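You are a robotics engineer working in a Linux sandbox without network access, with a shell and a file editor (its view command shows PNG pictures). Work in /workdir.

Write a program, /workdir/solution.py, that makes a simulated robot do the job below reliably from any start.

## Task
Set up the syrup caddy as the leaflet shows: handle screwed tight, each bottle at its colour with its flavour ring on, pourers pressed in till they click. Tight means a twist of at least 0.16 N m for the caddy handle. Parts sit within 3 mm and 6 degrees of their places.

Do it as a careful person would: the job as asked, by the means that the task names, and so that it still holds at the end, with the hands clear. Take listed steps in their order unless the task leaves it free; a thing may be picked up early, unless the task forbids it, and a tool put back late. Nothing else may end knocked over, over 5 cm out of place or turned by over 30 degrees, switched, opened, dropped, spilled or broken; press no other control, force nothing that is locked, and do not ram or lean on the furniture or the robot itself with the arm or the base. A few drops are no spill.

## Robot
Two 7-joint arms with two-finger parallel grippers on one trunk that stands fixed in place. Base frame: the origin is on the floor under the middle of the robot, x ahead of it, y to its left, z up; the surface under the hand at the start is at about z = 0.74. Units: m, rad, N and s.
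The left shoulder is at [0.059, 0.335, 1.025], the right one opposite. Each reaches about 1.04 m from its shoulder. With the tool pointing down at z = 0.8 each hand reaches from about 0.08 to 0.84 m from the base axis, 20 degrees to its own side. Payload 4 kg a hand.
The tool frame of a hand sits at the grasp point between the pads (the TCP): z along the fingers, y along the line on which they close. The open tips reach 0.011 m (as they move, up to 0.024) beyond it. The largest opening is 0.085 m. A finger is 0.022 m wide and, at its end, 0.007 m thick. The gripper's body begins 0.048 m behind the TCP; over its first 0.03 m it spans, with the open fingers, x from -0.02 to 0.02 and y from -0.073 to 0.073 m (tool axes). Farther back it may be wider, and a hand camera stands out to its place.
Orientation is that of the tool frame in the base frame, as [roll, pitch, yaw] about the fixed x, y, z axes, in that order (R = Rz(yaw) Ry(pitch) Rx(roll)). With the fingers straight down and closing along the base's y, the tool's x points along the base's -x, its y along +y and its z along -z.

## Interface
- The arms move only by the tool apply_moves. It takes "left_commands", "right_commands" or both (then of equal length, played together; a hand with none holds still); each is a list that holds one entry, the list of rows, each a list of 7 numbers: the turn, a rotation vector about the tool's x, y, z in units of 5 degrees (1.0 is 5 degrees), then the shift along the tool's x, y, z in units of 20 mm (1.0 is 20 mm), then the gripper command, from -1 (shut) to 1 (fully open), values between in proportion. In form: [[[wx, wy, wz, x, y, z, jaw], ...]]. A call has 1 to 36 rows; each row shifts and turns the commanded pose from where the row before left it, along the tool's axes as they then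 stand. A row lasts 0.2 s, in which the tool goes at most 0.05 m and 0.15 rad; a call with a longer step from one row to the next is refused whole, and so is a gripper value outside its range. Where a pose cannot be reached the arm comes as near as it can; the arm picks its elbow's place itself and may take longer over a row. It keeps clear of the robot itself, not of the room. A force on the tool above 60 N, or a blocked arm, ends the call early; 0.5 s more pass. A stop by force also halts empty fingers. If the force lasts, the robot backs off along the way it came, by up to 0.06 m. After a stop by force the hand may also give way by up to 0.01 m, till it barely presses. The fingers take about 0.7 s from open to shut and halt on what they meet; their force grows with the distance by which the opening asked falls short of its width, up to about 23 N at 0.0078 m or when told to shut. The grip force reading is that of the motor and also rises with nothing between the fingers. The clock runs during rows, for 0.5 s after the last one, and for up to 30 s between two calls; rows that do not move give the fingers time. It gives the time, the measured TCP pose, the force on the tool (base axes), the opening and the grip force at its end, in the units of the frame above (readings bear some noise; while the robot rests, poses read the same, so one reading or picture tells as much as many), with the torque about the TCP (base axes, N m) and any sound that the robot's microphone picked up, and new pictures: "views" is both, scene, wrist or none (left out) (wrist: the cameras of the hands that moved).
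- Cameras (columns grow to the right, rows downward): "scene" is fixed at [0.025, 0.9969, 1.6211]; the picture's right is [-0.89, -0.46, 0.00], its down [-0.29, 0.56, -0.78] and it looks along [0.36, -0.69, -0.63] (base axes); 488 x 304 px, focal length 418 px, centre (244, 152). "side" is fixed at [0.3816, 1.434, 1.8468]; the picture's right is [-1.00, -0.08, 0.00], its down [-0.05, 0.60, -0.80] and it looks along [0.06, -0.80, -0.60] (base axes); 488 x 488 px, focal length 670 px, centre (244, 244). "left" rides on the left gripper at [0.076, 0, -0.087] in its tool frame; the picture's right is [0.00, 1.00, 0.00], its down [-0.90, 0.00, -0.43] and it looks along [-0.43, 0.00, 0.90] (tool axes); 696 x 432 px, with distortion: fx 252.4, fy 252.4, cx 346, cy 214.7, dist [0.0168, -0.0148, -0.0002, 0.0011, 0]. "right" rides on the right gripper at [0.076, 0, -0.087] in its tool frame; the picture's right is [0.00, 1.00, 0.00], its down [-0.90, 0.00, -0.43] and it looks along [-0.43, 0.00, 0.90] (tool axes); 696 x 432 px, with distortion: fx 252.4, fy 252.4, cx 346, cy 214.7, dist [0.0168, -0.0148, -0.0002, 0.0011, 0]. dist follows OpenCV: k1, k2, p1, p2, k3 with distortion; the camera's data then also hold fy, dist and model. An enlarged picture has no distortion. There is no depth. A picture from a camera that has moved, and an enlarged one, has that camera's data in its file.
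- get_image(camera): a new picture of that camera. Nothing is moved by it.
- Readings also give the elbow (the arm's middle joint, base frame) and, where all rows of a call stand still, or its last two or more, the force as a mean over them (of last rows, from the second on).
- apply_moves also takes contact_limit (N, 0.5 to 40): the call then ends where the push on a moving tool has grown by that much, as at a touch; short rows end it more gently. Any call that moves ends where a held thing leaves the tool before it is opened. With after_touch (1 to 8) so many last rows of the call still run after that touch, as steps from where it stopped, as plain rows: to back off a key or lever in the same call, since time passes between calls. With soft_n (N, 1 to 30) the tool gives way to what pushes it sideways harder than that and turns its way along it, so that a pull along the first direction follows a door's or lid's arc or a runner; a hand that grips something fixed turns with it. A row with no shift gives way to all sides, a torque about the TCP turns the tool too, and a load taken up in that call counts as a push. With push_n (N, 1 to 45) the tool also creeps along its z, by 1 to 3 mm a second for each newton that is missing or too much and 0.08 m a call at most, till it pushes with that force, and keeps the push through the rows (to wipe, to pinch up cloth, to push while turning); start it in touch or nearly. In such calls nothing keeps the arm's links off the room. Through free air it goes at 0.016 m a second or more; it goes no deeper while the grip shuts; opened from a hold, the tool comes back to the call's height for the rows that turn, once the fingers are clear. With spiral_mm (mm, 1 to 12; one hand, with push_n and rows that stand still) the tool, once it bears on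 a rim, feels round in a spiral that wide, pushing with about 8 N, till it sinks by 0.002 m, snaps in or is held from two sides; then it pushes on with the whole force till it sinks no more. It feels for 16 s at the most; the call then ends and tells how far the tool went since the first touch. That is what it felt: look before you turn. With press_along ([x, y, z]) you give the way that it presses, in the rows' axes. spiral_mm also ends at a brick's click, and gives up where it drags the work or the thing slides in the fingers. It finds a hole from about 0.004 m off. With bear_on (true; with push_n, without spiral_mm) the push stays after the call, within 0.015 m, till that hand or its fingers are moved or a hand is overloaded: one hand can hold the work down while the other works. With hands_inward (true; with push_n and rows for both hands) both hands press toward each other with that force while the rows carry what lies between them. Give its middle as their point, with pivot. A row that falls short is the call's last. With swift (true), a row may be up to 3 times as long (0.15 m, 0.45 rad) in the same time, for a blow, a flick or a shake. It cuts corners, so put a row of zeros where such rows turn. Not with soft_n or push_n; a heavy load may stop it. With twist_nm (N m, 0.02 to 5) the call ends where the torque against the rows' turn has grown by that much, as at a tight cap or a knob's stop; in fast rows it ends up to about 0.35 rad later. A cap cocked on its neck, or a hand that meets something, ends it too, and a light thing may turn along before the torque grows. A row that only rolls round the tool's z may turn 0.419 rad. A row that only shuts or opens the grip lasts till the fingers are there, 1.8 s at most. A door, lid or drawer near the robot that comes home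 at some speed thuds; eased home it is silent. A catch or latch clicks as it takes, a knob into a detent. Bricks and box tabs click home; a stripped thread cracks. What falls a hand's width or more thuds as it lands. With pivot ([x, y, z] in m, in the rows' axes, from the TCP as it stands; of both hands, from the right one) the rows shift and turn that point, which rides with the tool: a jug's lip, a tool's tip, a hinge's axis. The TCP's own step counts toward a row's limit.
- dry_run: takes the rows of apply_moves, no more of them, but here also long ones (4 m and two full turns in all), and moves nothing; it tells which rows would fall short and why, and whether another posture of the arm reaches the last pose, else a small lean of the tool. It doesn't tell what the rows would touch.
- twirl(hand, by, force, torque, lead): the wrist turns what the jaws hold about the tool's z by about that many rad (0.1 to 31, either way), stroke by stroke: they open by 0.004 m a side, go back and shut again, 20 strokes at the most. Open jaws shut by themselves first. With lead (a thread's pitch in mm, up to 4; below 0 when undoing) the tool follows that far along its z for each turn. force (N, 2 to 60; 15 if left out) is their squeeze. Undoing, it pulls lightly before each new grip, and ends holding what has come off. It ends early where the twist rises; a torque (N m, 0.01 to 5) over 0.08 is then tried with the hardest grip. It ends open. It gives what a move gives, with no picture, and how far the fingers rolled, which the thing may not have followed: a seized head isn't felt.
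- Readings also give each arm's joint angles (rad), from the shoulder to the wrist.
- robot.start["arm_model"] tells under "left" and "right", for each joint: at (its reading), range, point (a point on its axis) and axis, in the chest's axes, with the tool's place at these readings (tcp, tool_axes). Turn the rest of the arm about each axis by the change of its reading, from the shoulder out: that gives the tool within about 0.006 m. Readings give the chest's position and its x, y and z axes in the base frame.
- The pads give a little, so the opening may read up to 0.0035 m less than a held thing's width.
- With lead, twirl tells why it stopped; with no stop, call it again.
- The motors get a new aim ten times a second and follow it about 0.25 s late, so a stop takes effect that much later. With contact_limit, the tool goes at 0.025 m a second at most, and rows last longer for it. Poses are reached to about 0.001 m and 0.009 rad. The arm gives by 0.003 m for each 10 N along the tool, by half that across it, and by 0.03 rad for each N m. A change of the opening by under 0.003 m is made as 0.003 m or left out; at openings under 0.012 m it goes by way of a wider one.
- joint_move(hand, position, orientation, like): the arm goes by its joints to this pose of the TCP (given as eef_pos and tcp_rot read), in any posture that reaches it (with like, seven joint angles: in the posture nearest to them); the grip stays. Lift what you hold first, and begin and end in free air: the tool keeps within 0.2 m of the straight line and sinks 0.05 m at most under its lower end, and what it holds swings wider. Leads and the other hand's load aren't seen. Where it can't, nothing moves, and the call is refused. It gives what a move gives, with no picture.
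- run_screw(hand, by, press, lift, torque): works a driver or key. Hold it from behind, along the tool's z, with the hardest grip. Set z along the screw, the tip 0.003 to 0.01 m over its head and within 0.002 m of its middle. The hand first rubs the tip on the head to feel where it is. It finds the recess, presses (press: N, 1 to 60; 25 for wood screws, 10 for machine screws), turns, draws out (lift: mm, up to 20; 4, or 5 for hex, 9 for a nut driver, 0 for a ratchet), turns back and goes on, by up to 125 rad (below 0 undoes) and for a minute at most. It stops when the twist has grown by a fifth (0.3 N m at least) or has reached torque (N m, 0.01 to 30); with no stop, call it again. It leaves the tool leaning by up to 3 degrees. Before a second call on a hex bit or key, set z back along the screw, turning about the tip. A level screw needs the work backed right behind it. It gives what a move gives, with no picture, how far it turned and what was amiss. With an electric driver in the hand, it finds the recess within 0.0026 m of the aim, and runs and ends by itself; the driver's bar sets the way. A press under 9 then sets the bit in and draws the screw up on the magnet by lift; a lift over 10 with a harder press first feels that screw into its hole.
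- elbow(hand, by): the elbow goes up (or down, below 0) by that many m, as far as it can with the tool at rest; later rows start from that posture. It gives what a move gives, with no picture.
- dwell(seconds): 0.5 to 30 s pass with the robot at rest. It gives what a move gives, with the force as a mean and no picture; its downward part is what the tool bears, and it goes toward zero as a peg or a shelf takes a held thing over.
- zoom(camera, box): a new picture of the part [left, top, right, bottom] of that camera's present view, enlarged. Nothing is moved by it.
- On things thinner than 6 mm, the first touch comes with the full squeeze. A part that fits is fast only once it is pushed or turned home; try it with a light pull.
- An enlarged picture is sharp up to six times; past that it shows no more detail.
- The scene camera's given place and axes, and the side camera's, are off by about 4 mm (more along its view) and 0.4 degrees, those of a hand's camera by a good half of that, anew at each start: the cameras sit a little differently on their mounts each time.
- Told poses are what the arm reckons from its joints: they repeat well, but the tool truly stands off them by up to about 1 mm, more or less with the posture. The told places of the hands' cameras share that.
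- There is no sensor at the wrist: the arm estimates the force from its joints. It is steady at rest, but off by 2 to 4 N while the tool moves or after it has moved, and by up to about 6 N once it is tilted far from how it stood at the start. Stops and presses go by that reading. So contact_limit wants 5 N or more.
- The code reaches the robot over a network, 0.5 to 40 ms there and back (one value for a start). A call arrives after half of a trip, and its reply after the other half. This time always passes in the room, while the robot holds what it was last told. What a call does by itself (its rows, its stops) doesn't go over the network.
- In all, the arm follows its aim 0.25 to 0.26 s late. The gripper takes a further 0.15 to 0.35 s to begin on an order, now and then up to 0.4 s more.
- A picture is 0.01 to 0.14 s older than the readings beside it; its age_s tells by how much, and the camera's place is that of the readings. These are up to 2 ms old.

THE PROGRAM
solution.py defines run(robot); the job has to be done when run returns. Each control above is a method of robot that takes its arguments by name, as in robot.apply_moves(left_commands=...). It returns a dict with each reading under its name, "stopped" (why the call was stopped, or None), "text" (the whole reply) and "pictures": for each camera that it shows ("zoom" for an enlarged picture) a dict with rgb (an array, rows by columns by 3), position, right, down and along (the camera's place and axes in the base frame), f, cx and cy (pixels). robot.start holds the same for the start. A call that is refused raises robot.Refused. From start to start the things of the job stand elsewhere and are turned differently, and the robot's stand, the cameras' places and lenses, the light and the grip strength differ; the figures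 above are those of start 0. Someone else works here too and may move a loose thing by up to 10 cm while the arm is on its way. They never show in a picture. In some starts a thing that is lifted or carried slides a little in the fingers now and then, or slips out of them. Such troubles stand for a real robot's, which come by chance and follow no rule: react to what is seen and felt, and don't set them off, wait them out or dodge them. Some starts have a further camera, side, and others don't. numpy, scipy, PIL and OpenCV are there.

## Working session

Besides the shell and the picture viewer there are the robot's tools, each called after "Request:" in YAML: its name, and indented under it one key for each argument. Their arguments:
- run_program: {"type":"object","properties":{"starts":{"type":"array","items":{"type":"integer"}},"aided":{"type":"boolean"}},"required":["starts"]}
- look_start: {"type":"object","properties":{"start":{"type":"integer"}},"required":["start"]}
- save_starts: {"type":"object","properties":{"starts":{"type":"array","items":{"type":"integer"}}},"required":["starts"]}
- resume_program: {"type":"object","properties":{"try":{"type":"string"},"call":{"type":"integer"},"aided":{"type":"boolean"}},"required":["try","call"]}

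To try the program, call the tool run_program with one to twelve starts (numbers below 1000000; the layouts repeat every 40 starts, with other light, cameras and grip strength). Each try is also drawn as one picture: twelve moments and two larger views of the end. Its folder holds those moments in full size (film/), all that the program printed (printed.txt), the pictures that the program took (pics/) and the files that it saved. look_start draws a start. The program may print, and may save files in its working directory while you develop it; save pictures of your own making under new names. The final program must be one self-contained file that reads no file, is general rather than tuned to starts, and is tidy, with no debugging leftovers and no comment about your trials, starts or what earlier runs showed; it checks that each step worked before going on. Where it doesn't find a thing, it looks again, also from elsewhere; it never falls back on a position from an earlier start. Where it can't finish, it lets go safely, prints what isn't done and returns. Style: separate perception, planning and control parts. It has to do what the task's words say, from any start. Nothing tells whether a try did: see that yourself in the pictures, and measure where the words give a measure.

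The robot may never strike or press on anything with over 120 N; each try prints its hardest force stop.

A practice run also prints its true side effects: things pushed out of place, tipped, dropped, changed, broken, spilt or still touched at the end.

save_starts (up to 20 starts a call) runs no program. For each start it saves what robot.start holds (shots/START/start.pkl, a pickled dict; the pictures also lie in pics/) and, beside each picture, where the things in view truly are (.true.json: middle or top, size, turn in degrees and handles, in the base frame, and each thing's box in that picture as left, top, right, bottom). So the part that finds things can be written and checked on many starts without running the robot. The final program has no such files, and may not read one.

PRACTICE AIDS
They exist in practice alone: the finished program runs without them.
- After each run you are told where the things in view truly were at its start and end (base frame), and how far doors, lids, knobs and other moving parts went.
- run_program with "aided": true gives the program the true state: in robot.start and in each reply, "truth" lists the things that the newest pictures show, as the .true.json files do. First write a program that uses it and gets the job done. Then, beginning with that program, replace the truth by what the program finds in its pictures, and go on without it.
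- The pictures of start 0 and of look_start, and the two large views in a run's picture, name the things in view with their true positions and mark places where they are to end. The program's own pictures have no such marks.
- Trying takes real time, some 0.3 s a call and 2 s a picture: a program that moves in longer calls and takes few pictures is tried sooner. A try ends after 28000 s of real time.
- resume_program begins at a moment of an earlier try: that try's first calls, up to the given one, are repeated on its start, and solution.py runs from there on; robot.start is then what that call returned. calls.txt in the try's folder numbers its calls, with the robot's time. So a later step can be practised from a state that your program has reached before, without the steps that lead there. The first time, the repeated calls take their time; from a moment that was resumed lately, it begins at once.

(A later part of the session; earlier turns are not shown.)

```bash
cd /workdir; cat src/32_plan.py src/40_hand.py
```

```text
SPINS = rad(np.arange(0, 360, 10))
JAW_PLAY = 0.012
HOVER = 0.014
CAMERA = np.array([0.076, 0.0, -0.087])


@dataclass(frozen=True)
class Grip:
    """A way to hold a part: where on its axis, how far the finger tips pass that point, at what leans."""

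    height: float
    width: float
    bite: float
    leans: tuple
    give: float = 0.0035
    for_mounting: bool = True
    for_standing: bool = True

    def grasps(self, spins, lean=0.0, share=1.0):
        """Tool poses in the part's frame."""
        axes = about(Z, spins) @ about(Y, rad(lean)) @ DOWN
        return frame(self.height * Z, axes) @ frame((share * self.bite - tip_depth(self.width)) * Z)

    def fits(self, opening):
        """Whether shut fingers are as far apart as this hold would have them."""
        return -self.give - 0.002 < opening - self.width < 0.003

    @property
    def open_shape(self):
        return empty_hand(self.width + JAW_PLAY, JAW_PLAY)


GRIPS = {"handle": [Grip(0.143, 0.031, 0.012, (0, 10, 20, 45, 60, 75, 90, 105)),
                    Grip(0.09, 0.01, 0.005, (75, 90, 105), for_mounting=False)],
         "bottle": [Grip(0.104, 0.0246, 0.011, (0, 10, 20, 30, 40)),
                    Grip(0.056, 0.044, 0.010, (45, 60, 75, 90, 105, 120), for_mounting=False)],
         "ring": [Grip(0.009, 0.041, 0.006, (0, 10, 20, 30, 45, 60, 75, 90)),
                  Grip(0.006, 0.041, 0.006, (135, 150, 160), for_mounting=False, for_standing=False)],
         "pourer": [Grip(0.022, 0.0296, 0.003, (0, 10, 20, 30), give=0.008),
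                    Grip(0.022, 0.0296, 0.007, (45, 60, 75, 90, 105, 120, 135), give=0.008, for_standing=False)]}


@dataclass
class Visit:
    """The way in to a working pose: from free air to a point above it, then straight down."""

    side: str
    grip: Grip
    pose: np.ndarray
    rise: float
    outer: np.ndarray
    joints: np.ndarray


def awkwardness(poses):
    """A cost for a tool that leans, or whose fingers do not close level."""
    lean, skew = np.pi - tilt_of(poses), np.abs(np.pi / 2 - np.arccos(np.clip(poses[:, 2, 1], -1, 1)))
    return np.where((lean < rad(100)) & (skew < rad(35)), 0.9 * lean + 0.5 * lean**2 + 2 * skew, np.inf)


class Choices:
    """The tool poses at which one arm could take or leave a part, with their costs."""

    def __init__(self, planner, side, name, thing, grip, grasps, rise, near, laden_first):
        self.side, self.grip, self.rise, self.poses = side, grip, rise, thing.pose @ grasps
        self.empty = planner.space(side, name, extra=[(thing.solid, 0.004)]), grip.open_shape
        self.laden = planner.space(side, name), laden_hand(grip.width, thing.model, inverse(grasps[0]))
        self.passes = [self.laden, self.empty] if laden_first else [self.empty, self.laden]
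        self.costs, self.joints, self.found = awkwardness(self.poses), np.zeros((len(grasps), 7)), {}
        left = np.isfinite(self.costs)
        costs, self.joints[left] = self.empty[0].appraise(self.poses[left], rise, grip.open_shape, near)
        self.costs[left] += costs + planner.whim(len(costs))

    def visit(self, index):
        """The way in to one of the poses, if there is a way in and a way out."""
        if index not in self.found:
            inner = shifted(self.poses[index], self.rise * Z)
            ways = [space.corridor(inner, self.joints[index], shape) for space, shape in self.passes]
            self.found[index] = all(ways) and Visit(self.side, self.grip, self.poses[index], self.rise, *ways[0])
        if not self.found[index]:
            self.costs[index] = np.inf
        return self.found[index]

    def best(self):
        while np.isfinite(self.costs.min()):
            if self.visit(self.costs.argmin()):
                return self.visit(self.costs.argmin())
        return None


class Planner:
    """Chooses hands, grasps, postures and viewpoints for the scene as it is known."""

    def __init__(self, arms, scene):
        self.arms, self.scene, self.homes = arms, scene, {}
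        self.variety, self.random = 0.0, np.random.default_rng(0)
        for side, arm in arms.items():
            pose = frame((0.37, 1.15 * arm.shoulder[1], 1.05), DOWN)
            self.homes[side] = np.r_[arm.solve(pose[None], np.zeros(1), np.zeros(1, bool))[0][0, :6], 1.5]
        self.parked = {side: arm.solid(self.homes[side]) for side, arm in arms.items()}

    def whim(self, count):
        """Extra costs that make a renewed try differ from the one that failed."""
        return self.variety * self.random.random(count)

    def space(self, side, *without, extra=(), other=None):
        other = other or next(solid for key, solid in self.parked.items() if key != side)
        suspect = [(self.scene.suspect.solid, 0.01)] if self.scene.suspect else []
        return Space(self.arms[side], self.scene.obstacles(*without) + [(other, 0.02), *suspect, *extra])

    def viewpoint(self, point, distance, bearing, tilt, hands, ignore=None, apart_from=()):
        """The side, tool pose and posture for a clear look at a point from about the given way.

        The hands come as side: (joints, opening, cost of using it).
        """
        grid = np.meshgrid(np.arange(-105, 106, 15), [12, 25, 38, 52], [-60, -30, 0, 30, 60])
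        bearings, tilts, rolls = (rad(values.ravel()) for values in grid)
        axes = about(Z, bearings) @ about(Y, -tilts) @ about(Z, rolls) @ about(Y, rad(12)) @ DOWN
        sights = axes @ about(Y, rad(-12))[:, 2]
        poses = frame(point - distance * sights - axes @ CAMERA, axes)
        wanted = about(Z, bearing) @ about(Y, -tilt) @ -Z
        costs = 2 * np.arccos(np.clip(sights @ wanted, -1, 1)) + 0.3 * np.abs(rolls)
        for eye in apart_from:
            costs += 2 * ramp(sights @ unit(point - eye), np.cos(rad(40)), 1.0)
        if ignore:
            around = self.scene.around(ignore)
            for target in point + 0.012 * np.array([X, -X, Y, -Y, Z]):
                costs += 0.5 * (around.first_hits(target, -sights)[0] < distance)
        best = (np.inf, None)
        for side, (joints, opening, extra) in sorted(hands.items(), key=lambda item: item[1][2]):
            space = self.space(side)
            left = np.flatnonzero((costs + extra < best[0]) & space.within_reach(poses))
            left = left[np.argsort(costs[left])][:48]
            if len(left):
                postures, strain = space.postures(poses[left], joints)
                clear = space.gaps(carried(poses[left], empty_hand(opening)), 0.04).min(1) > 0.035
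                totals = np.where(clear, costs[left] + strain + extra + self.whim(len(left)), np.inf)
                if totals.min() < best[0]:
                    best = totals.min(), (side, poses[left[totals.argmin()]], postures[totals.argmin()])
        return best[1]

    def _styles(self, thing, sockets):
        """Each way to hold a part for each socket, with the least that it can cost."""
        spins = SPINS + heading_of(thing.pose[2, :2])
        grips = [grip for grip in GRIPS[thing.model.kind] if grip.for_standing or tilt_of(thing.pose) > rad(20)]
        for grip, socket, share in itertools.product(grips, sockets, (1.0, 0.6, 0.25)):
            for lean in {sign * lean for lean in grip.leans for sign in (-1, 1)}:
                grasps = grip.grasps(spins, lean, share)
                own = 1.2 * (1 - share) + self.whim(1)[0]
                least = own + awkwardness(thing.pose @ grasps).min() + awkwardness(socket.pose @ grasps).min()
                if np.isfinite(least) and (grip.for_mounting or not socket.depth):
                    yield least, own, grip, grasps, socket

    def pick_rise(self, thing, grip):
        top = place(thing.pose, thing.model.hull)[:, 2].max()
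        return max(0.035, top - place(thing.pose, grip.height * Z)[2] + 0.025)

    def transfer(self, name, sockets, limit=np.inf):
        """The best visit for picking a part up so that it can go to one of the sockets, and that socket."""
        thing, best, picks = self.scene.things[name], (limit, None), {}
        for least, own, grip, grasps, socket in sorted(self._styles(thing, sockets), key=lambda style: style[0]):
            if least + 0.5 > best[0]:
                break
            for side, home in self.homes.items():
                key = side, grasps.tobytes()
                if key not in picks:
                    picks[key] = Choices(self, side, name, thing, grip, grasps, self.pick_rise(thing, grip), home, False)
                pick = picks[key]
                if own + pick.costs.min() + awkwardness(socket.pose @ grasps).min() >= best[0]:
                    continue
                put = Choices(self, side, name, Thing(thing.model, socket.pose), grip, grasps,
                              socket.depth + HOVER, home, True)
                extra = own + 0.12 * np.abs(pick.joints[:, None] - put.joints).max(-1)
                extra += socket.keyed * 1.5 * (1 - np.eye(len(SPINS)))
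                while (table := extra + pick.costs[:, None] + put.costs).min() < best[0]:
                    i, k = np.unravel_index(table.argmin(), table.shape)
                    if pick.visit(i) and put.visit(k):
                        best = table[i, k], (pick.visit(i), socket)
        return best[1]

    def placing(self, side, load, socket, near):
        """The best visit for putting a held part into a socket."""
        grasps = frame(axes=about(Z, SPINS)) @ inverse(load.in_hand)
        put = Choices(self, side, load.name, Thing(load.model, socket.pose), load.grip, grasps,
                      socket.depth + HOVER, near, True)
        put.costs[1:] += 1.5 * socket.keyed
        return put.best()

    def free_spots(self, name, near, lying):
        """A few sockets on the bare table in front, where a part can wait for a better grasp."""
        model, caddy = PARTS[name], self.scene.things["caddy"].pose[:3, 3]
        points = lattice((0.12, 0.42), 0.03) + (0.47, caddy[1], TABLE_Z + 0.01)
        things = Solid.union([thing.solid for other, thing in self.scene.things.items() if other != name])
        room = things.distances(points).min(0) - model.radius * lying
        points = points[(room > 0.045) & (points[:, 0] > self.scene.origin[0] - 0.25)]
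        costs = (np.abs(points[:, 1] - (near[1] + caddy[1]) / 2) + np.abs(points[:, 0] - 0.47)
                 - 2 * np.minimum(things.distances(points).min(0), 0.1) + 0.1 * self.whim(len(points)))
        spots, headings = [], (90, -90) if lying and model.kind == "ring" else (0,)
        while len(spots) < 3 and np.isfinite(costs.min(initial=np.inf)):
            spots.append(points[costs.argmin()])
            costs[np.linalg.norm(points - spots[-1], axis=1) < 0.1] = np.inf
        return [Socket(model.resting(spot, about(Z, rad(heading)) @ about(Y, -np.pi / 2 * lying), TABLE_Z))
                for spot in spots for heading in headings]

    def twisting(self, name, angle):
        """The best visit for turning a mounted part about its axis from above, and how far it can turn."""
        thing, best = self.scene.things[name], (np.inf, None)
        grip = GRIPS[thing.model.kind][0]
        steps = int(np.ceil(abs(angle) / SPINS[1]))
        for (side, home), lean in itertools.product(self.homes.items(), (0, -10, 10) if angle else (0,)):
            choices = Choices(self, side, name, thing, grip, grip.grasps(SPINS, lean), 0.03, home, False)
            choices.passes = [choices.empty]
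            runs = np.arange(len(SPINS))[:, None] + int(np.sign(angle)) * np.arange(steps + 1)
            arm = self.arms[side]
            roll = np.eye(7)[6] * SPINS[1] * np.sign(arm.forward(home[None])[2][0, 6, 2])
            for index in np.flatnonzero(np.isfinite(choices.costs)):
                costs = np.maximum.accumulate(choices.costs[runs[index] % len(SPINS)])
                costs[arm.room(choices.joints[index] + np.outer(runs[index] - index, roll)) < 0.25] = np.inf
                costs[:-1] += 3 + 0.3 * np.arange(steps, 0, -1)
                costs[0] = np.inf if steps else costs[0]
                if costs.min() < best[0] and choices.visit(index):
                    reach = np.sign(angle) * min(abs(angle), costs.argmin() * SPINS[1])
                    best = costs.min(), (choices.visit(index), reach)
        return best[1]


# ======================================================================================
# Control
# ======================================================================================

SIDES = ("left", "right")
FULL_OPENING = 0.085
TOUCH, PRESS = 7, 26
WIDE_BOX = [128, 0, 568, 273]
PADS_BOX = [176, 218, 516, 429]


class Trouble(Exception):
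    """A step did not go as planned."""


class Refusal(Trouble):
    """The robot would not take a call."""


class Missing(Trouble):
    """A part is nowhere to be seen."""


@dataclass
class Load:
    """A part in the fingers, and its pose in the tool frame."""

    name: str
    model: Model
    grip: Grip
    in_hand: np.ndarray


class Hand:
    """One arm with its gripper and its camera, as the robot's controls offer them."""

    def __init__(self, robot, readings, side):
        self.robot, self.readings, self.side = robot, readings, side
        self.opening, self.load, self.clicks = FULL_OPENING, None, 0
        picture = robot.start["pictures"][side]
        self.gains, self.mount = [white_balance(picture["rgb"])], np.eye(4)
        self.lens = picture["f"], np.array([picture["cx"], picture["cy"]]), np.array(picture["rgb"].shape[1::-1])
        self.camera = inverse(self.pose) @ View(picture, np.ones(3)).pose

    @property
    def pose(self):
        axes = Rotation.from_euler("xyz", self.readings[f"{self.side}_tcp_rot"]).as_matrix()
        return frame(self.readings[f"{self.side}_eef_pos"], axes)

    @property
    def joints(self):
        return np.array(self.readings[f"{self.side}_joint angles"])

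    @property
    def width(self):
        return self.readings[f"{self.side}_grip_width"]

    @property
    def shape(self):
        if self.load:
            return laden_hand(self.load.grip.width, self.load.model, self.load.in_hand)
        return empty_hand(round(self.width, 3))

    def _call(self, control, **arguments):
        try:
            reply = getattr(self.robot, control)(**arguments)
        except self.robot.Refused as refusal:
            raise Refusal(f"{control} was refused: {refusal}") from None
        self.readings.update(reply)
        self.clicks += bool(re.search(r"heard:.*(snap|click)", reply["text"]))
        return reply

    def _play(self, rows, **options):
        jaw = float(np.clip(2 * self.opening / FULL_OPENING - 1, -1, 1))
        commands = [[[float(value) for value in row] + [jaw] for row in rows]]
        return self._call("apply_moves", **{f"{self.side}_commands": commands}, **options)

    def _rows(self, target, step, swing):
        start = self.pose
        spin, shift = turn_vector(start[:3, :3].T @ target[:3, :3]), target[:3, 3] - start[:3, 3]
        count = int(np.clip(np.ceil(max(np.linalg.norm(shift) / step, np.linalg.norm(spin) / swing)), 1, 36))
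        return [np.r_[spin / count / rad(5), shift / count / 0.02 @ start[:3, :3] @ turn(spin * i / count)]
                for i in range(count)]

    def travel(self, pose, joints):
        reply = self._call("joint_move", hand=self.side, position=pose[:3, 3].tolist(), like=joints.tolist(),
                           orientation=Rotation.from_matrix(pose[:3, :3]).as_euler("xyz").tolist())
        if reply["stopped"] or gap(self.pose, pose)[0] > 0.01:
            raise Trouble(f"the arm did not arrive: {reply['stopped']}")

    def push(self, target, step, limit=None):
        """Go straight toward a pose until the force has grown by the limit."""
        return self._play(self._rows(target, step, 0.1), **({"contact_limit": limit} if limit else {}))

    def slide(self, target, step=0.02, limit=None, tolerance=0.002):
        """Go straight to a pose, or else back again; with a load it is the load's foot that counts."""
        start, point, stops = self.pose, self.load.in_hand[:3, 3] if self.load else np.zeros(3), 0
        for moves in range(5):
            miss = place(target, point) - place(self.pose, point)
            distance, turned = np.linalg.norm(miss), gap(self.pose, target)[1] < 0.015
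            if distance < tolerance and turned or stops == 2 or moves == 4:
                break
            aim = shifted(self.pose, 0.7 * miss) if moves and distance < 0.003 and turned else target
            stops += bool(self.push(aim, step, limit)["stopped"])
        if distance > tolerance + 0.002:
            self.push(start, step, 2 * TOUCH)
            raise Trouble("the hand was held up on its way")

    def set_opening(self, opening):
        self.opening = opening
        self._play([np.zeros(6)])
        if opening and abs(self.width - opening) > 0.004:
            self._play([np.zeros(6)] * 3)

    def feel_for_hole(self, force):
        """Bear down and feel round in a spiral till the held part sinks in."""
        return self._play([np.zeros(6)] * 5, push_n=force, spiral_mm=4, press_along=(-self.pose[2, :3]).tolist())

    def run_down(self, torque):
        return self._call("twirl", hand=self.side, by=30, force=15, torque=torque, lead=1.0)

    def twist(self, torque):
        """Roll on about the tool's axis, bearing down; true if that ended where the torque had grown by so much."""
        return "torque" in (self._play([0.3 * np.eye(6)[2]] * 30, push_n=15, twist_nm=torque)["stopped"] or "")

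    def picture(self, box):
        return self._call("zoom", camera=self.side, box=[int(edge) for edge in box])["pictures"]["zoom"]

    def view_of(self, picture):
        """A view from a picture that was taken in the hand's present pose."""
        fingers = Solid.union(gripper_blocks(self.width)).at(self.pose)
        return View(picture, np.median(self.gains, axis=0), self.mount, fingers)

    def wide_view(self):
        picture = self.picture(WIDE_BOX)
        self.gains.append(white_balance(picture["rgb"]))
        return self.view_of(picture)

    def close_view(self, points, margin):
        """An enlarged view that holds the points and a margin about them."""
        focal, centre, size = self.lens
        local = place(inverse(self.pose @ self.camera), points)
        depth = np.maximum(local[:, 2:], 0.03)
        pixels, border = centre + focal * local[:, :2] / depth, focal * margin / depth
        low, high = np.clip((pixels - border).min(0), 0, size), np.clip((pixels + border).max(0), 0, size)
        half = size / 2 * np.clip(((high - low) / size).max(), 1 / 6, 0.98)
        middle = np.clip((low + high) / 2, half, size - half)
        return self.view_of(self.picture(np.r_[middle - half, middle + half]))

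    def calibrate(self):
        """Find how the camera sits on the hand from a picture of the open pads."""
        self.set_opening(FULL_OPENING)
        self.mount = np.eye(4)
        self.mount = camera_mount(self.view_of(self.picture(PADS_BOX)), self.pose)


class Mover:
    """Moves the arms about the scene on planned ways, one at a time."""

    def __init__(self, hands, planner):
        self.hands, self.planner = hands, planner

    def other(self, hand):
        return next(other for other in self.hands.values() if other is not hand)

    def space(self, hand):
        other = self.other(hand)
        return self.planner.space(hand.side, other=self.planner.arms[other.side].solid(other.joints))

    def is_at(self, hand, joints):
        tools = self.planner.arms[hand.side].forward(np.array([hand.joints, joints]))[0]
        return np.abs(hand.joints - joints).max() < 0.4 and np.less(gap(*tools), (0.004, 0.02)).all()

    def is_parked(self, hand):
        return self.is_at(hand, self.planner.homes[hand.side])

    def withdraw(self, hand):
        """Come out from among the things into free air."""
        way = self.space(hand).corridor(hand.pose, hand.joints, hand.shape)
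        hand.slide(way[0] if way else shifted(hand.pose, 0.05 * Z))

    def _travel(self, hand, joints, pose=None, splits=2):
        """One straight joint move; where the robot refuses it, it is made in halves."""
        pose = self.planner.arms[hand.side].forward(joints[None])[0][0] if pose is None else pose
        try:
            hand.travel(pose, joints)
        except Refusal:
            if not splits:
                raise
            self._travel(hand, (hand.joints + joints) / 2, None, splits - 1)
            self._travel(hand, joints, pose, splits - 1)

    def _route(self, hand, joints, pose=None):
        if self.is_at(hand, joints):
            return
        self.withdraw(hand)
        upright = hand.load.in_hand if hand.load and hand.load.model.kind == "bottle" else None
        route = self.space(hand).route(hand.joints, joints, hand.shape, self.planner.homes[hand.side], upright)
        if route is None:
            raise Trouble("no free way was found for the arm")
        for posture in route[:-1]:
            self._travel(hand, posture)
        self._travel(hand, joints, pose)

    def park(self, hand):
        self._route(hand, self.planner.homes[hand.side])

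    def go(self, hand, pose, joints):
        self.park(self.other(hand))
        self._route(hand, joints, pose)
```

```bash
cd /workdir; cat src/41_scout.py src/42_handler.py
```

```text
LIKELY, GLIMPSED, SEEN, SURE = 0.2, 0.33, 0.42, 0.62
SURVEY = [(-0.05, 0.10, 10, 15), (0.12, 0.16, 25, 28), (0.12, 0.32, -20, 28), (-0.05, 0.32, -30, 18)]
NEAR_EDGE_SURVEY = [(-0.2, 0.42, -40, 15), (-0.2, 0.12, 0, 12)]
WORK_AREA, WHOLE_TABLE = (0.4, 0.52), (0.4, 0.65)


class Scout:
    """Takes the hands' cameras to where they are needed, and keeps the scene up to date."""

    def __init__(self, hands, scene, planner, mover):
        self.hands, self.scene, self.planner, self.mover = hands, scene, planner, mover
        self.surveys = 0

    def _aim(self, point, distance, bearing, tilt, sides=SIDES, **options):
        """Bring a free hand's camera to bear on a point; the hand that is out already is preferred."""
        free = {side: (hand.joints, round(hand.width, 3), 0.8 * self.mover.is_parked(hand))
                for side, hand in self.hands.items() if not hand.load and side in sides}
        for scale in (1.0, 1.25, 1.5):
            found = self.planner.viewpoint(point, scale * distance, rad(bearing), rad(tilt), free, **options)
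            if found:
                self.mover.go(self.hands[found[0]], *found[1:])
                return self.hands[found[0]]
        raise Trouble("no viewpoint was found")

    def _survey(self):
        """Wide views of the whole table; each survey looks from somewhat other ways."""
        views, swing = [], (0, 30, -30)[self.surveys % 3]
        for side, sign in zip(SIDES, (1, -1)):
            for x, y, bearing, tilt in SURVEY + NEAR_EDGE_SURVEY * (self.surveys > 0):
                point = self.scene.origin + (x, sign * y, 0.03)
                with contextlib.suppress(Trouble):
                    views.append(self._aim(point, 0.38, sign * (bearing + swing), tilt, [side]).wide_view())
        self.surveys += 1
        self._check_fixtures(views)
        return views

    def _find_caddy(self, start_views):
        views = start_views
        for x, y in ((0.55, 0.15), (0.55, -0.15), (0.65, 0.0), (0.45, 0.0)):
            caddy = find_fixture(CADDY, views[-2:], (0.58, 0.03), (0.2, 0.3), 0.008)
            if caddy.match > SEEN:
                return caddy
            views = views + [self._aim(np.array([x, y, TABLE_Z]), 0.42, 0, 15).wide_view()]
        raise Trouble("the caddy was not found")

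    def _check_fixtures(self, views):
        """Find again those of the large things that the views show to be gone from their places."""
        for name, thing in list(self.scene.things.items()):
            near = [view for view in views if view.sees_past_hand(place(thing.pose, thing.model.skin)).mean() > 0.6]
            if name not in PARTS and near:
                found = followed(thing, near, self.scene.around(name))
                if found.match < SURE:
                    heading = heading_of(thing.pose[:3, 0])
                    found = best_of([found, find_fixture(thing.model, near, thing.middle, 0.12, 0.008, heading)])
                if found.match > SEEN:
                    self.scene.update(name, found)

    def _leads(self, name, views, centre, reach, wanted=1):
        """The likely poses of a part, best first."""
        model = POURER_BODY if PARTS[name] is POURER else PARTS[name]
        points = self.scene.search_points(name, centre, reach)
        return [Thing(PARTS[name], lead.pose, lead.match)
                for lead in find_parts(model, views, points, self.scene.around(name), wanted)
                if lead.match > LIKELY and not self.scene.is_another(name, lead)]

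    def take_stock(self, start_views):
        """Find everything on the table, and have a closer look at what is not plain."""
        self.scene.furnish(self._find_caddy(start_views))
        views = self._survey()
        for name, (model, offset) in FIXTURES.items():
            self.scene.things[name] = find_fixture(model, views, self.scene.origin + offset, (0.08, 0.1), 0.01)
        self.scene.flavours = label_order(self.scene.things["caddy"], views)
        views += start_views
        for name in PARTS:
            if name not in self.scene.things:
                alike = [other for other in PARTS if PARTS[other] is PARTS[name]]
                self.scene.things.update(zip(alike, self._leads(name, views, self.scene.origin, WORK_AREA, len(alike))))
        for name in sorted(PARTS, key=lambda name: (PARTS[name].kind != "bottle", PARTS[name] is POURER)):
            if name not in self.scene.things or self.scene.things[name].match < SURE:
                with contextlib.suppress(Trouble):
                    self.locate(name, views)

    def _close_look(self, name, lead):
        """Fit a part to close views from two sides, in doubt from three."""
        views, around = [], self.scene.around(name)
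        found = Thing(POURER_BODY if lead.model is POURER else lead.model, lead.pose)
        for bearing in (35, -35, 0):
            points = place(found.pose, lead.model.hull)
            hand = self._aim(points.mean(0), 0.21 + lead.model.radius / 2, bearing, 36, ignore=name,
                             apart_from=[view.eye for view in views])
            views.append(hand.close_view(points, 0.03))
            if len(views) > 1:
                found = refound(found, views, around)
                if not LIKELY < found.match < SURE:
                    break
        if found.match < SEEN:
            return found
        found = levelled(found, self.scene.level_under(found.middle), views, around)
        return with_spout(found, views, around) if lead.model is POURER else found

    def _follow_up(self, name, leads):
        """Look closely at one lead after the other, till the part is found."""
        for lead in leads[:3]:
            self.scene.suspect = lead
            try:
                found = self._close_look(name, lead)
            finally:
                self.scene.suspect = None
            if found.match > SEEN and not self.scene.is_another(name, found):
                self.scene.update(name, found)
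                return True
        return False

    def look_round(self, point):
        views = [self._aim(point, 0.36, bearing, 22).wide_view() for bearing in (-40, 40)]
        self._check_fixtures(views)
        return views

    def look_at_caddy(self):
        return self.look_round(self.scene.things["caddy"].middle)

    def _search(self, name, views, mounted):
        """Lists of leads to a part: where it was, then near there, then all over the table."""
        known = self.scene.things
        if name in known:
            yield [known[name]]
            if self.scene.on_caddy(name):
                self.look_at_caddy()
                yield [known[name]]
        if mounted:
            return
        if views:
            yield self._leads(name, views, self.scene.origin, WORK_AREA)
        if name in known:
            spot = np.r_[known[name].middle[:2], TABLE_Z + 0.03]
            yield self._leads(name, self.look_round(spot), spot, 0.17)
        for _ in range(2):
            yield self._leads(name, self._survey(), self.scene.origin, WHOLE_TABLE)

    def locate(self, name, views=None, mounted=False):
        """A part as a close look shows it; one that is mounted fast is only looked for on the caddy."""
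        if not any(self._follow_up(name, leads) for leads in self._search(name, views, mounted)):
            raise Missing(f"the {name} was not found")
        return self.scene.things[name]


EMPTY, OVERRUN = 0.003, 0.016


def seating_pose(tool, in_hand, socket):
    """The tool pose, near the given one, that puts a held part on its socket's seat."""
    axes = (tool @ in_hand)[:3, :3]
    axes = swing_to(axes[:, 2], socket.pose[:3, 2]) @ axes
    if socket.keyed and abs(heading_of(socket.pose[:3, :3].T @ axes[:, 0])) < rad(12):
        axes = socket.pose[:3, :3]
    return frame(socket.pose[:3, 3], axes) @ inverse(in_hand)


class Handler:
    """Picks parts up and puts them down, looking and feeling at each stage."""

    def __init__(self, hands, scene, planner, mover, scout):
        self.hands, self.scene, self.planner, self.mover, self.scout = hands, scene, planner, mover, scout

    def check_hold(self, hand):
        """A part that has left the fingers is noted as being on the table under them."""
        load = hand.load
        if hand.width < EMPTY:
            below = np.r_[place(hand.pose @ load.in_hand, load.model.middle)[:2], TABLE_Z]
            self.scene.things[load.name], hand.load = Thing(load.model, frame(below)), None
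            raise Trouble(f"the {load.name} slipped out of the fingers")

    def glance(self, hand, name):
        """A part as it shows from where the hand is, or None if its place is out of view."""
        believed = self.scene.things[name]
        views = facing([hand.close_view(place(believed.pose, believed.model.hull), 0.012)], believed.model, believed.pose)
        return followed(believed, views, self.scene.around(name)) if views else None

    def _keep_sight(self, hand, name):
        found = self.glance(hand, name)
        if found and found.match < GLIMPSED:
            raise Trouble(f"the {name} is no longer where it was")
        if found:
            self.scene.update(name, found)

    def take_hold(self, name, visit):
        """Go to a part, see that it is still there, and shut the fingers on it."""
        hand, grip = self.hands[visit.side], visit.grip
        planned = place(self.scene.things[name].pose, grip.height * Z)
        self.mover.withdraw(hand)
        hand.set_opening(grip.width + JAW_PLAY)
        self.mover.go(hand, visit.outer, visit.joints)
        if gap(visit.outer, visit.pose)[0] > visit.rise + 0.02:
            self._keep_sight(hand, name)
        hand.slide(shifted(visit.pose, visit.rise * Z), limit=TOUCH + 2)
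        self._keep_sight(hand, name)
        pose = shifted(visit.pose, place(self.scene.things[name].pose, grip.height * Z) - planned)
        hand.slide(shifted(pose, visit.rise * Z), tolerance=0.001)
        hand.slide(pose, 0.005, TOUCH, tolerance=0.001)
        hand.set_opening(0.0)
        if not grip.fits(hand.width):
            hand.set_opening(grip.width + JAW_PLAY)
            raise Trouble(f"the fingers missed the {name}")
        return hand

    def pick(self, name, visit):
        """Take hold of a part and lift it; the shutting fingers have centred it between them."""
        hand = self.take_hold(name, visit)
        thing = self.scene.things.pop(name)
        in_hand = inverse(hand.pose) @ thing.pose
        held_at = place(in_hand, visit.grip.height * Z) * (1, 0, 1)
        axes = swing_to(in_hand[:3, 2], unit(in_hand[:3, 2] * (1, 0, 1))) @ in_hand[:3, :3]
        hand.load = Load(name, thing.model, visit.grip, frame(held_at - visit.grip.height * axes[:, 2], axes))
        hand.slide(shifted(hand.pose, visit.rise * Z), 0.01)
        self._sight_load(hand)
        return hand

    def release(self, hand, grip, rise):
        hand.set_opening(grip.width + JAW_PLAY)
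        hand.slide(shifted(hand.pose, rise * Z), 0.01)

    def let_go(self, hand, rise):
        """Leave the held part where it is and rise from it."""
        load, hand.load = hand.load, None
        self.scene.things[load.name] = Thing(load.model, hand.pose @ load.in_hand)
        self.release(hand, load.grip, rise)

    def _sight_load(self, hand):
        """Measure how the part lies in the fingers."""
        self.check_hold(hand)
        load = hand.load
        view = hand.close_view(place(hand.pose @ load.in_hand, load.model.hull), 0.012)
        self.check_hold(hand)
        if 0.002 < load.grip.width - hand.width < load.grip.give and load.model is POURER:
            view = view.widened(hand.pose, load.grip.width, hand.width)
        in_hand, match = fit_held(load.model, load.in_hand, hand.pose, view, self.scene.around())
        if match > GLIMPSED:
            load.in_hand = in_hand

    def _sight_caddy(self, hand):
        """Measure where the caddy stands from where the laden hand is; false if it should show and does not."""
        caddy, load = self.scene.things["caddy"], hand.load
        views = facing([hand.close_view(place(caddy.pose, CADDY.skin), 0.004)], CADDY, caddy.pose)
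        around = Solid.union([self.scene.around("caddy"), load.model.solid.at(hand.pose @ load.in_hand)])
        found = followed(caddy, views, around)
        if found.match > GLIMPSED:
            self.scene.update("caddy", found)
        return found.match > GLIMPSED or not views

    def _lower(self, hand, seated):
        """Go down till the part bears on something, and tell how far it then is above its seat."""
        for _ in range(3):
            start = hand.pose[2, 3]
            hand.push(shifted(hand.pose, (seated[2, 3] - OVERRUN - start) * Z), 0.002, TOUCH)
            if hand.pose[2, 3] - seated[2, 3] < 0.004 or start - hand.pose[2, 3] < 0.001:
                break
        self.check_hold(hand)
        return hand.pose[2, 3] - seated[2, 3]

    def _insert(self, hand, socket):
        """Line the part up over its socket and lower it onto the seat, feeling for the hole if need be."""
        seated, clicks = seating_pose(hand.pose, hand.load.in_hand, socket), hand.clicks
        hand.slide(shifted(seated, (socket.depth + 0.006) * Z), 0.005, TOUCH, tolerance=0.0007)
        left = self._lower(hand, seated)
        if left > 0.6 * socket.depth > 0:
            hand.feel_for_hole(9)
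            left = self._lower(hand, seated)
        return 0.003 - OVERRUN < left < 0.6 * socket.depth or hand.clicks > clicks or not socket.depth

    def _seat(self, hand, visit, find_socket, wary):
        """Close in on a socket and seat the part; false where what is seen calls for a new plan."""
        for tries in range(4):
            self._sight_load(hand)
            if find_socket().depth and not hand.load.grip.fits(hand.width):
                raise Trouble(f"the {hand.load.name} has slid in the fingers")
            if find_socket().depth and not self._sight_caddy(hand) and wary:
                self.mover.withdraw(hand)
                self.scout.look_at_caddy()
                return False
            seated = seating_pose(visit.pose, hand.load.in_hand, find_socket())
            if np.greater(gap(seated, visit.pose), (0.015, rad(15))).any():
                return False
            if not tries:
                hand.slide(shifted(seated, visit.rise * Z), 0.01, TOUCH + 2)
            elif self._insert(hand, find_socket()):
                return True
            else:
                hand.slide(shifted(hand.pose, (seated[2, 3] + visit.rise - hand.pose[2, 3]) * Z), 0.01)
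        raise Trouble(f"the {hand.load.name} would not go in")

    def put(self, hand, find_socket):
        """Carry the held part to a socket and seat it there; the fingers stay shut."""
        for plans in range(5):
            visit = self.planner.placing(hand.side, hand.load, find_socket(), hand.joints)
            if not visit:
                break
            self.mover.go(hand, visit.outer, visit.joints)
            if self._seat(hand, visit, find_socket, wary=plans < 2):
                return visit
        raise Trouble(f"no way was found to put the {hand.load.name} in its place")

    def press(self, hand):
        hand.push(shifted(hand.pose, -0.025 * Z), 0.0007, PRESS)

    def back_off(self, hand):
        """Open fingers that carry nothing, and rise a little, feeling the way."""
        if not hand.load and not hand.opening:
            hand.set_opening(min(hand.width + JAW_PLAY, FULL_OPENING))
        if hand.pose[2, 3] < TABLE_Z + 0.27:
            hand.push(shifted(hand.pose, 0.04 * Z), 0.005, TOUCH + 2)
        if hand.load:
            self.check_hold(hand)

    def set_down(self, hand):
        """Leave a held part safely on the bare table."""
        if not hand.load:
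            return
        name = hand.load.name
        for lying in (True, False) if hand.load.model.kind in ("handle", "pourer") else (False, True):
            for socket in self.planner.free_spots(name, hand.pose[:3, 3], lying):
                if hand.load and self.planner.placing(hand.side, hand.load, socket, hand.joints):
                    with contextlib.suppress(Trouble):
                        self.let_go(hand, self.put(hand, lambda: socket).rise + 0.02)
        if hand.load:
            self._set_down_anyhow(hand)

    def _set_down_anyhow(self, hand):
        """Lower a part over a bare spot with the fingers pointing down, however it hangs in them."""
        load = hand.load
        with contextlib.suppress(Trouble):
            self.mover.park(hand)
            for socket in self.planner.free_spots(load.name, hand.pose[:3, 3], True)[:1]:
                way = place(socket.pose, load.model.middle) - place(hand.pose @ load.in_hand, load.model.middle)
                hand.slide(shifted(hand.pose, way * (1, 1, 0)), limit=TOUCH + 2)
        hand.push(shifted(hand.pose, (TABLE_Z - hand.pose[2, 3]) * Z), 0.01, TOUCH)
        self.let_go(hand, 0.05)
```

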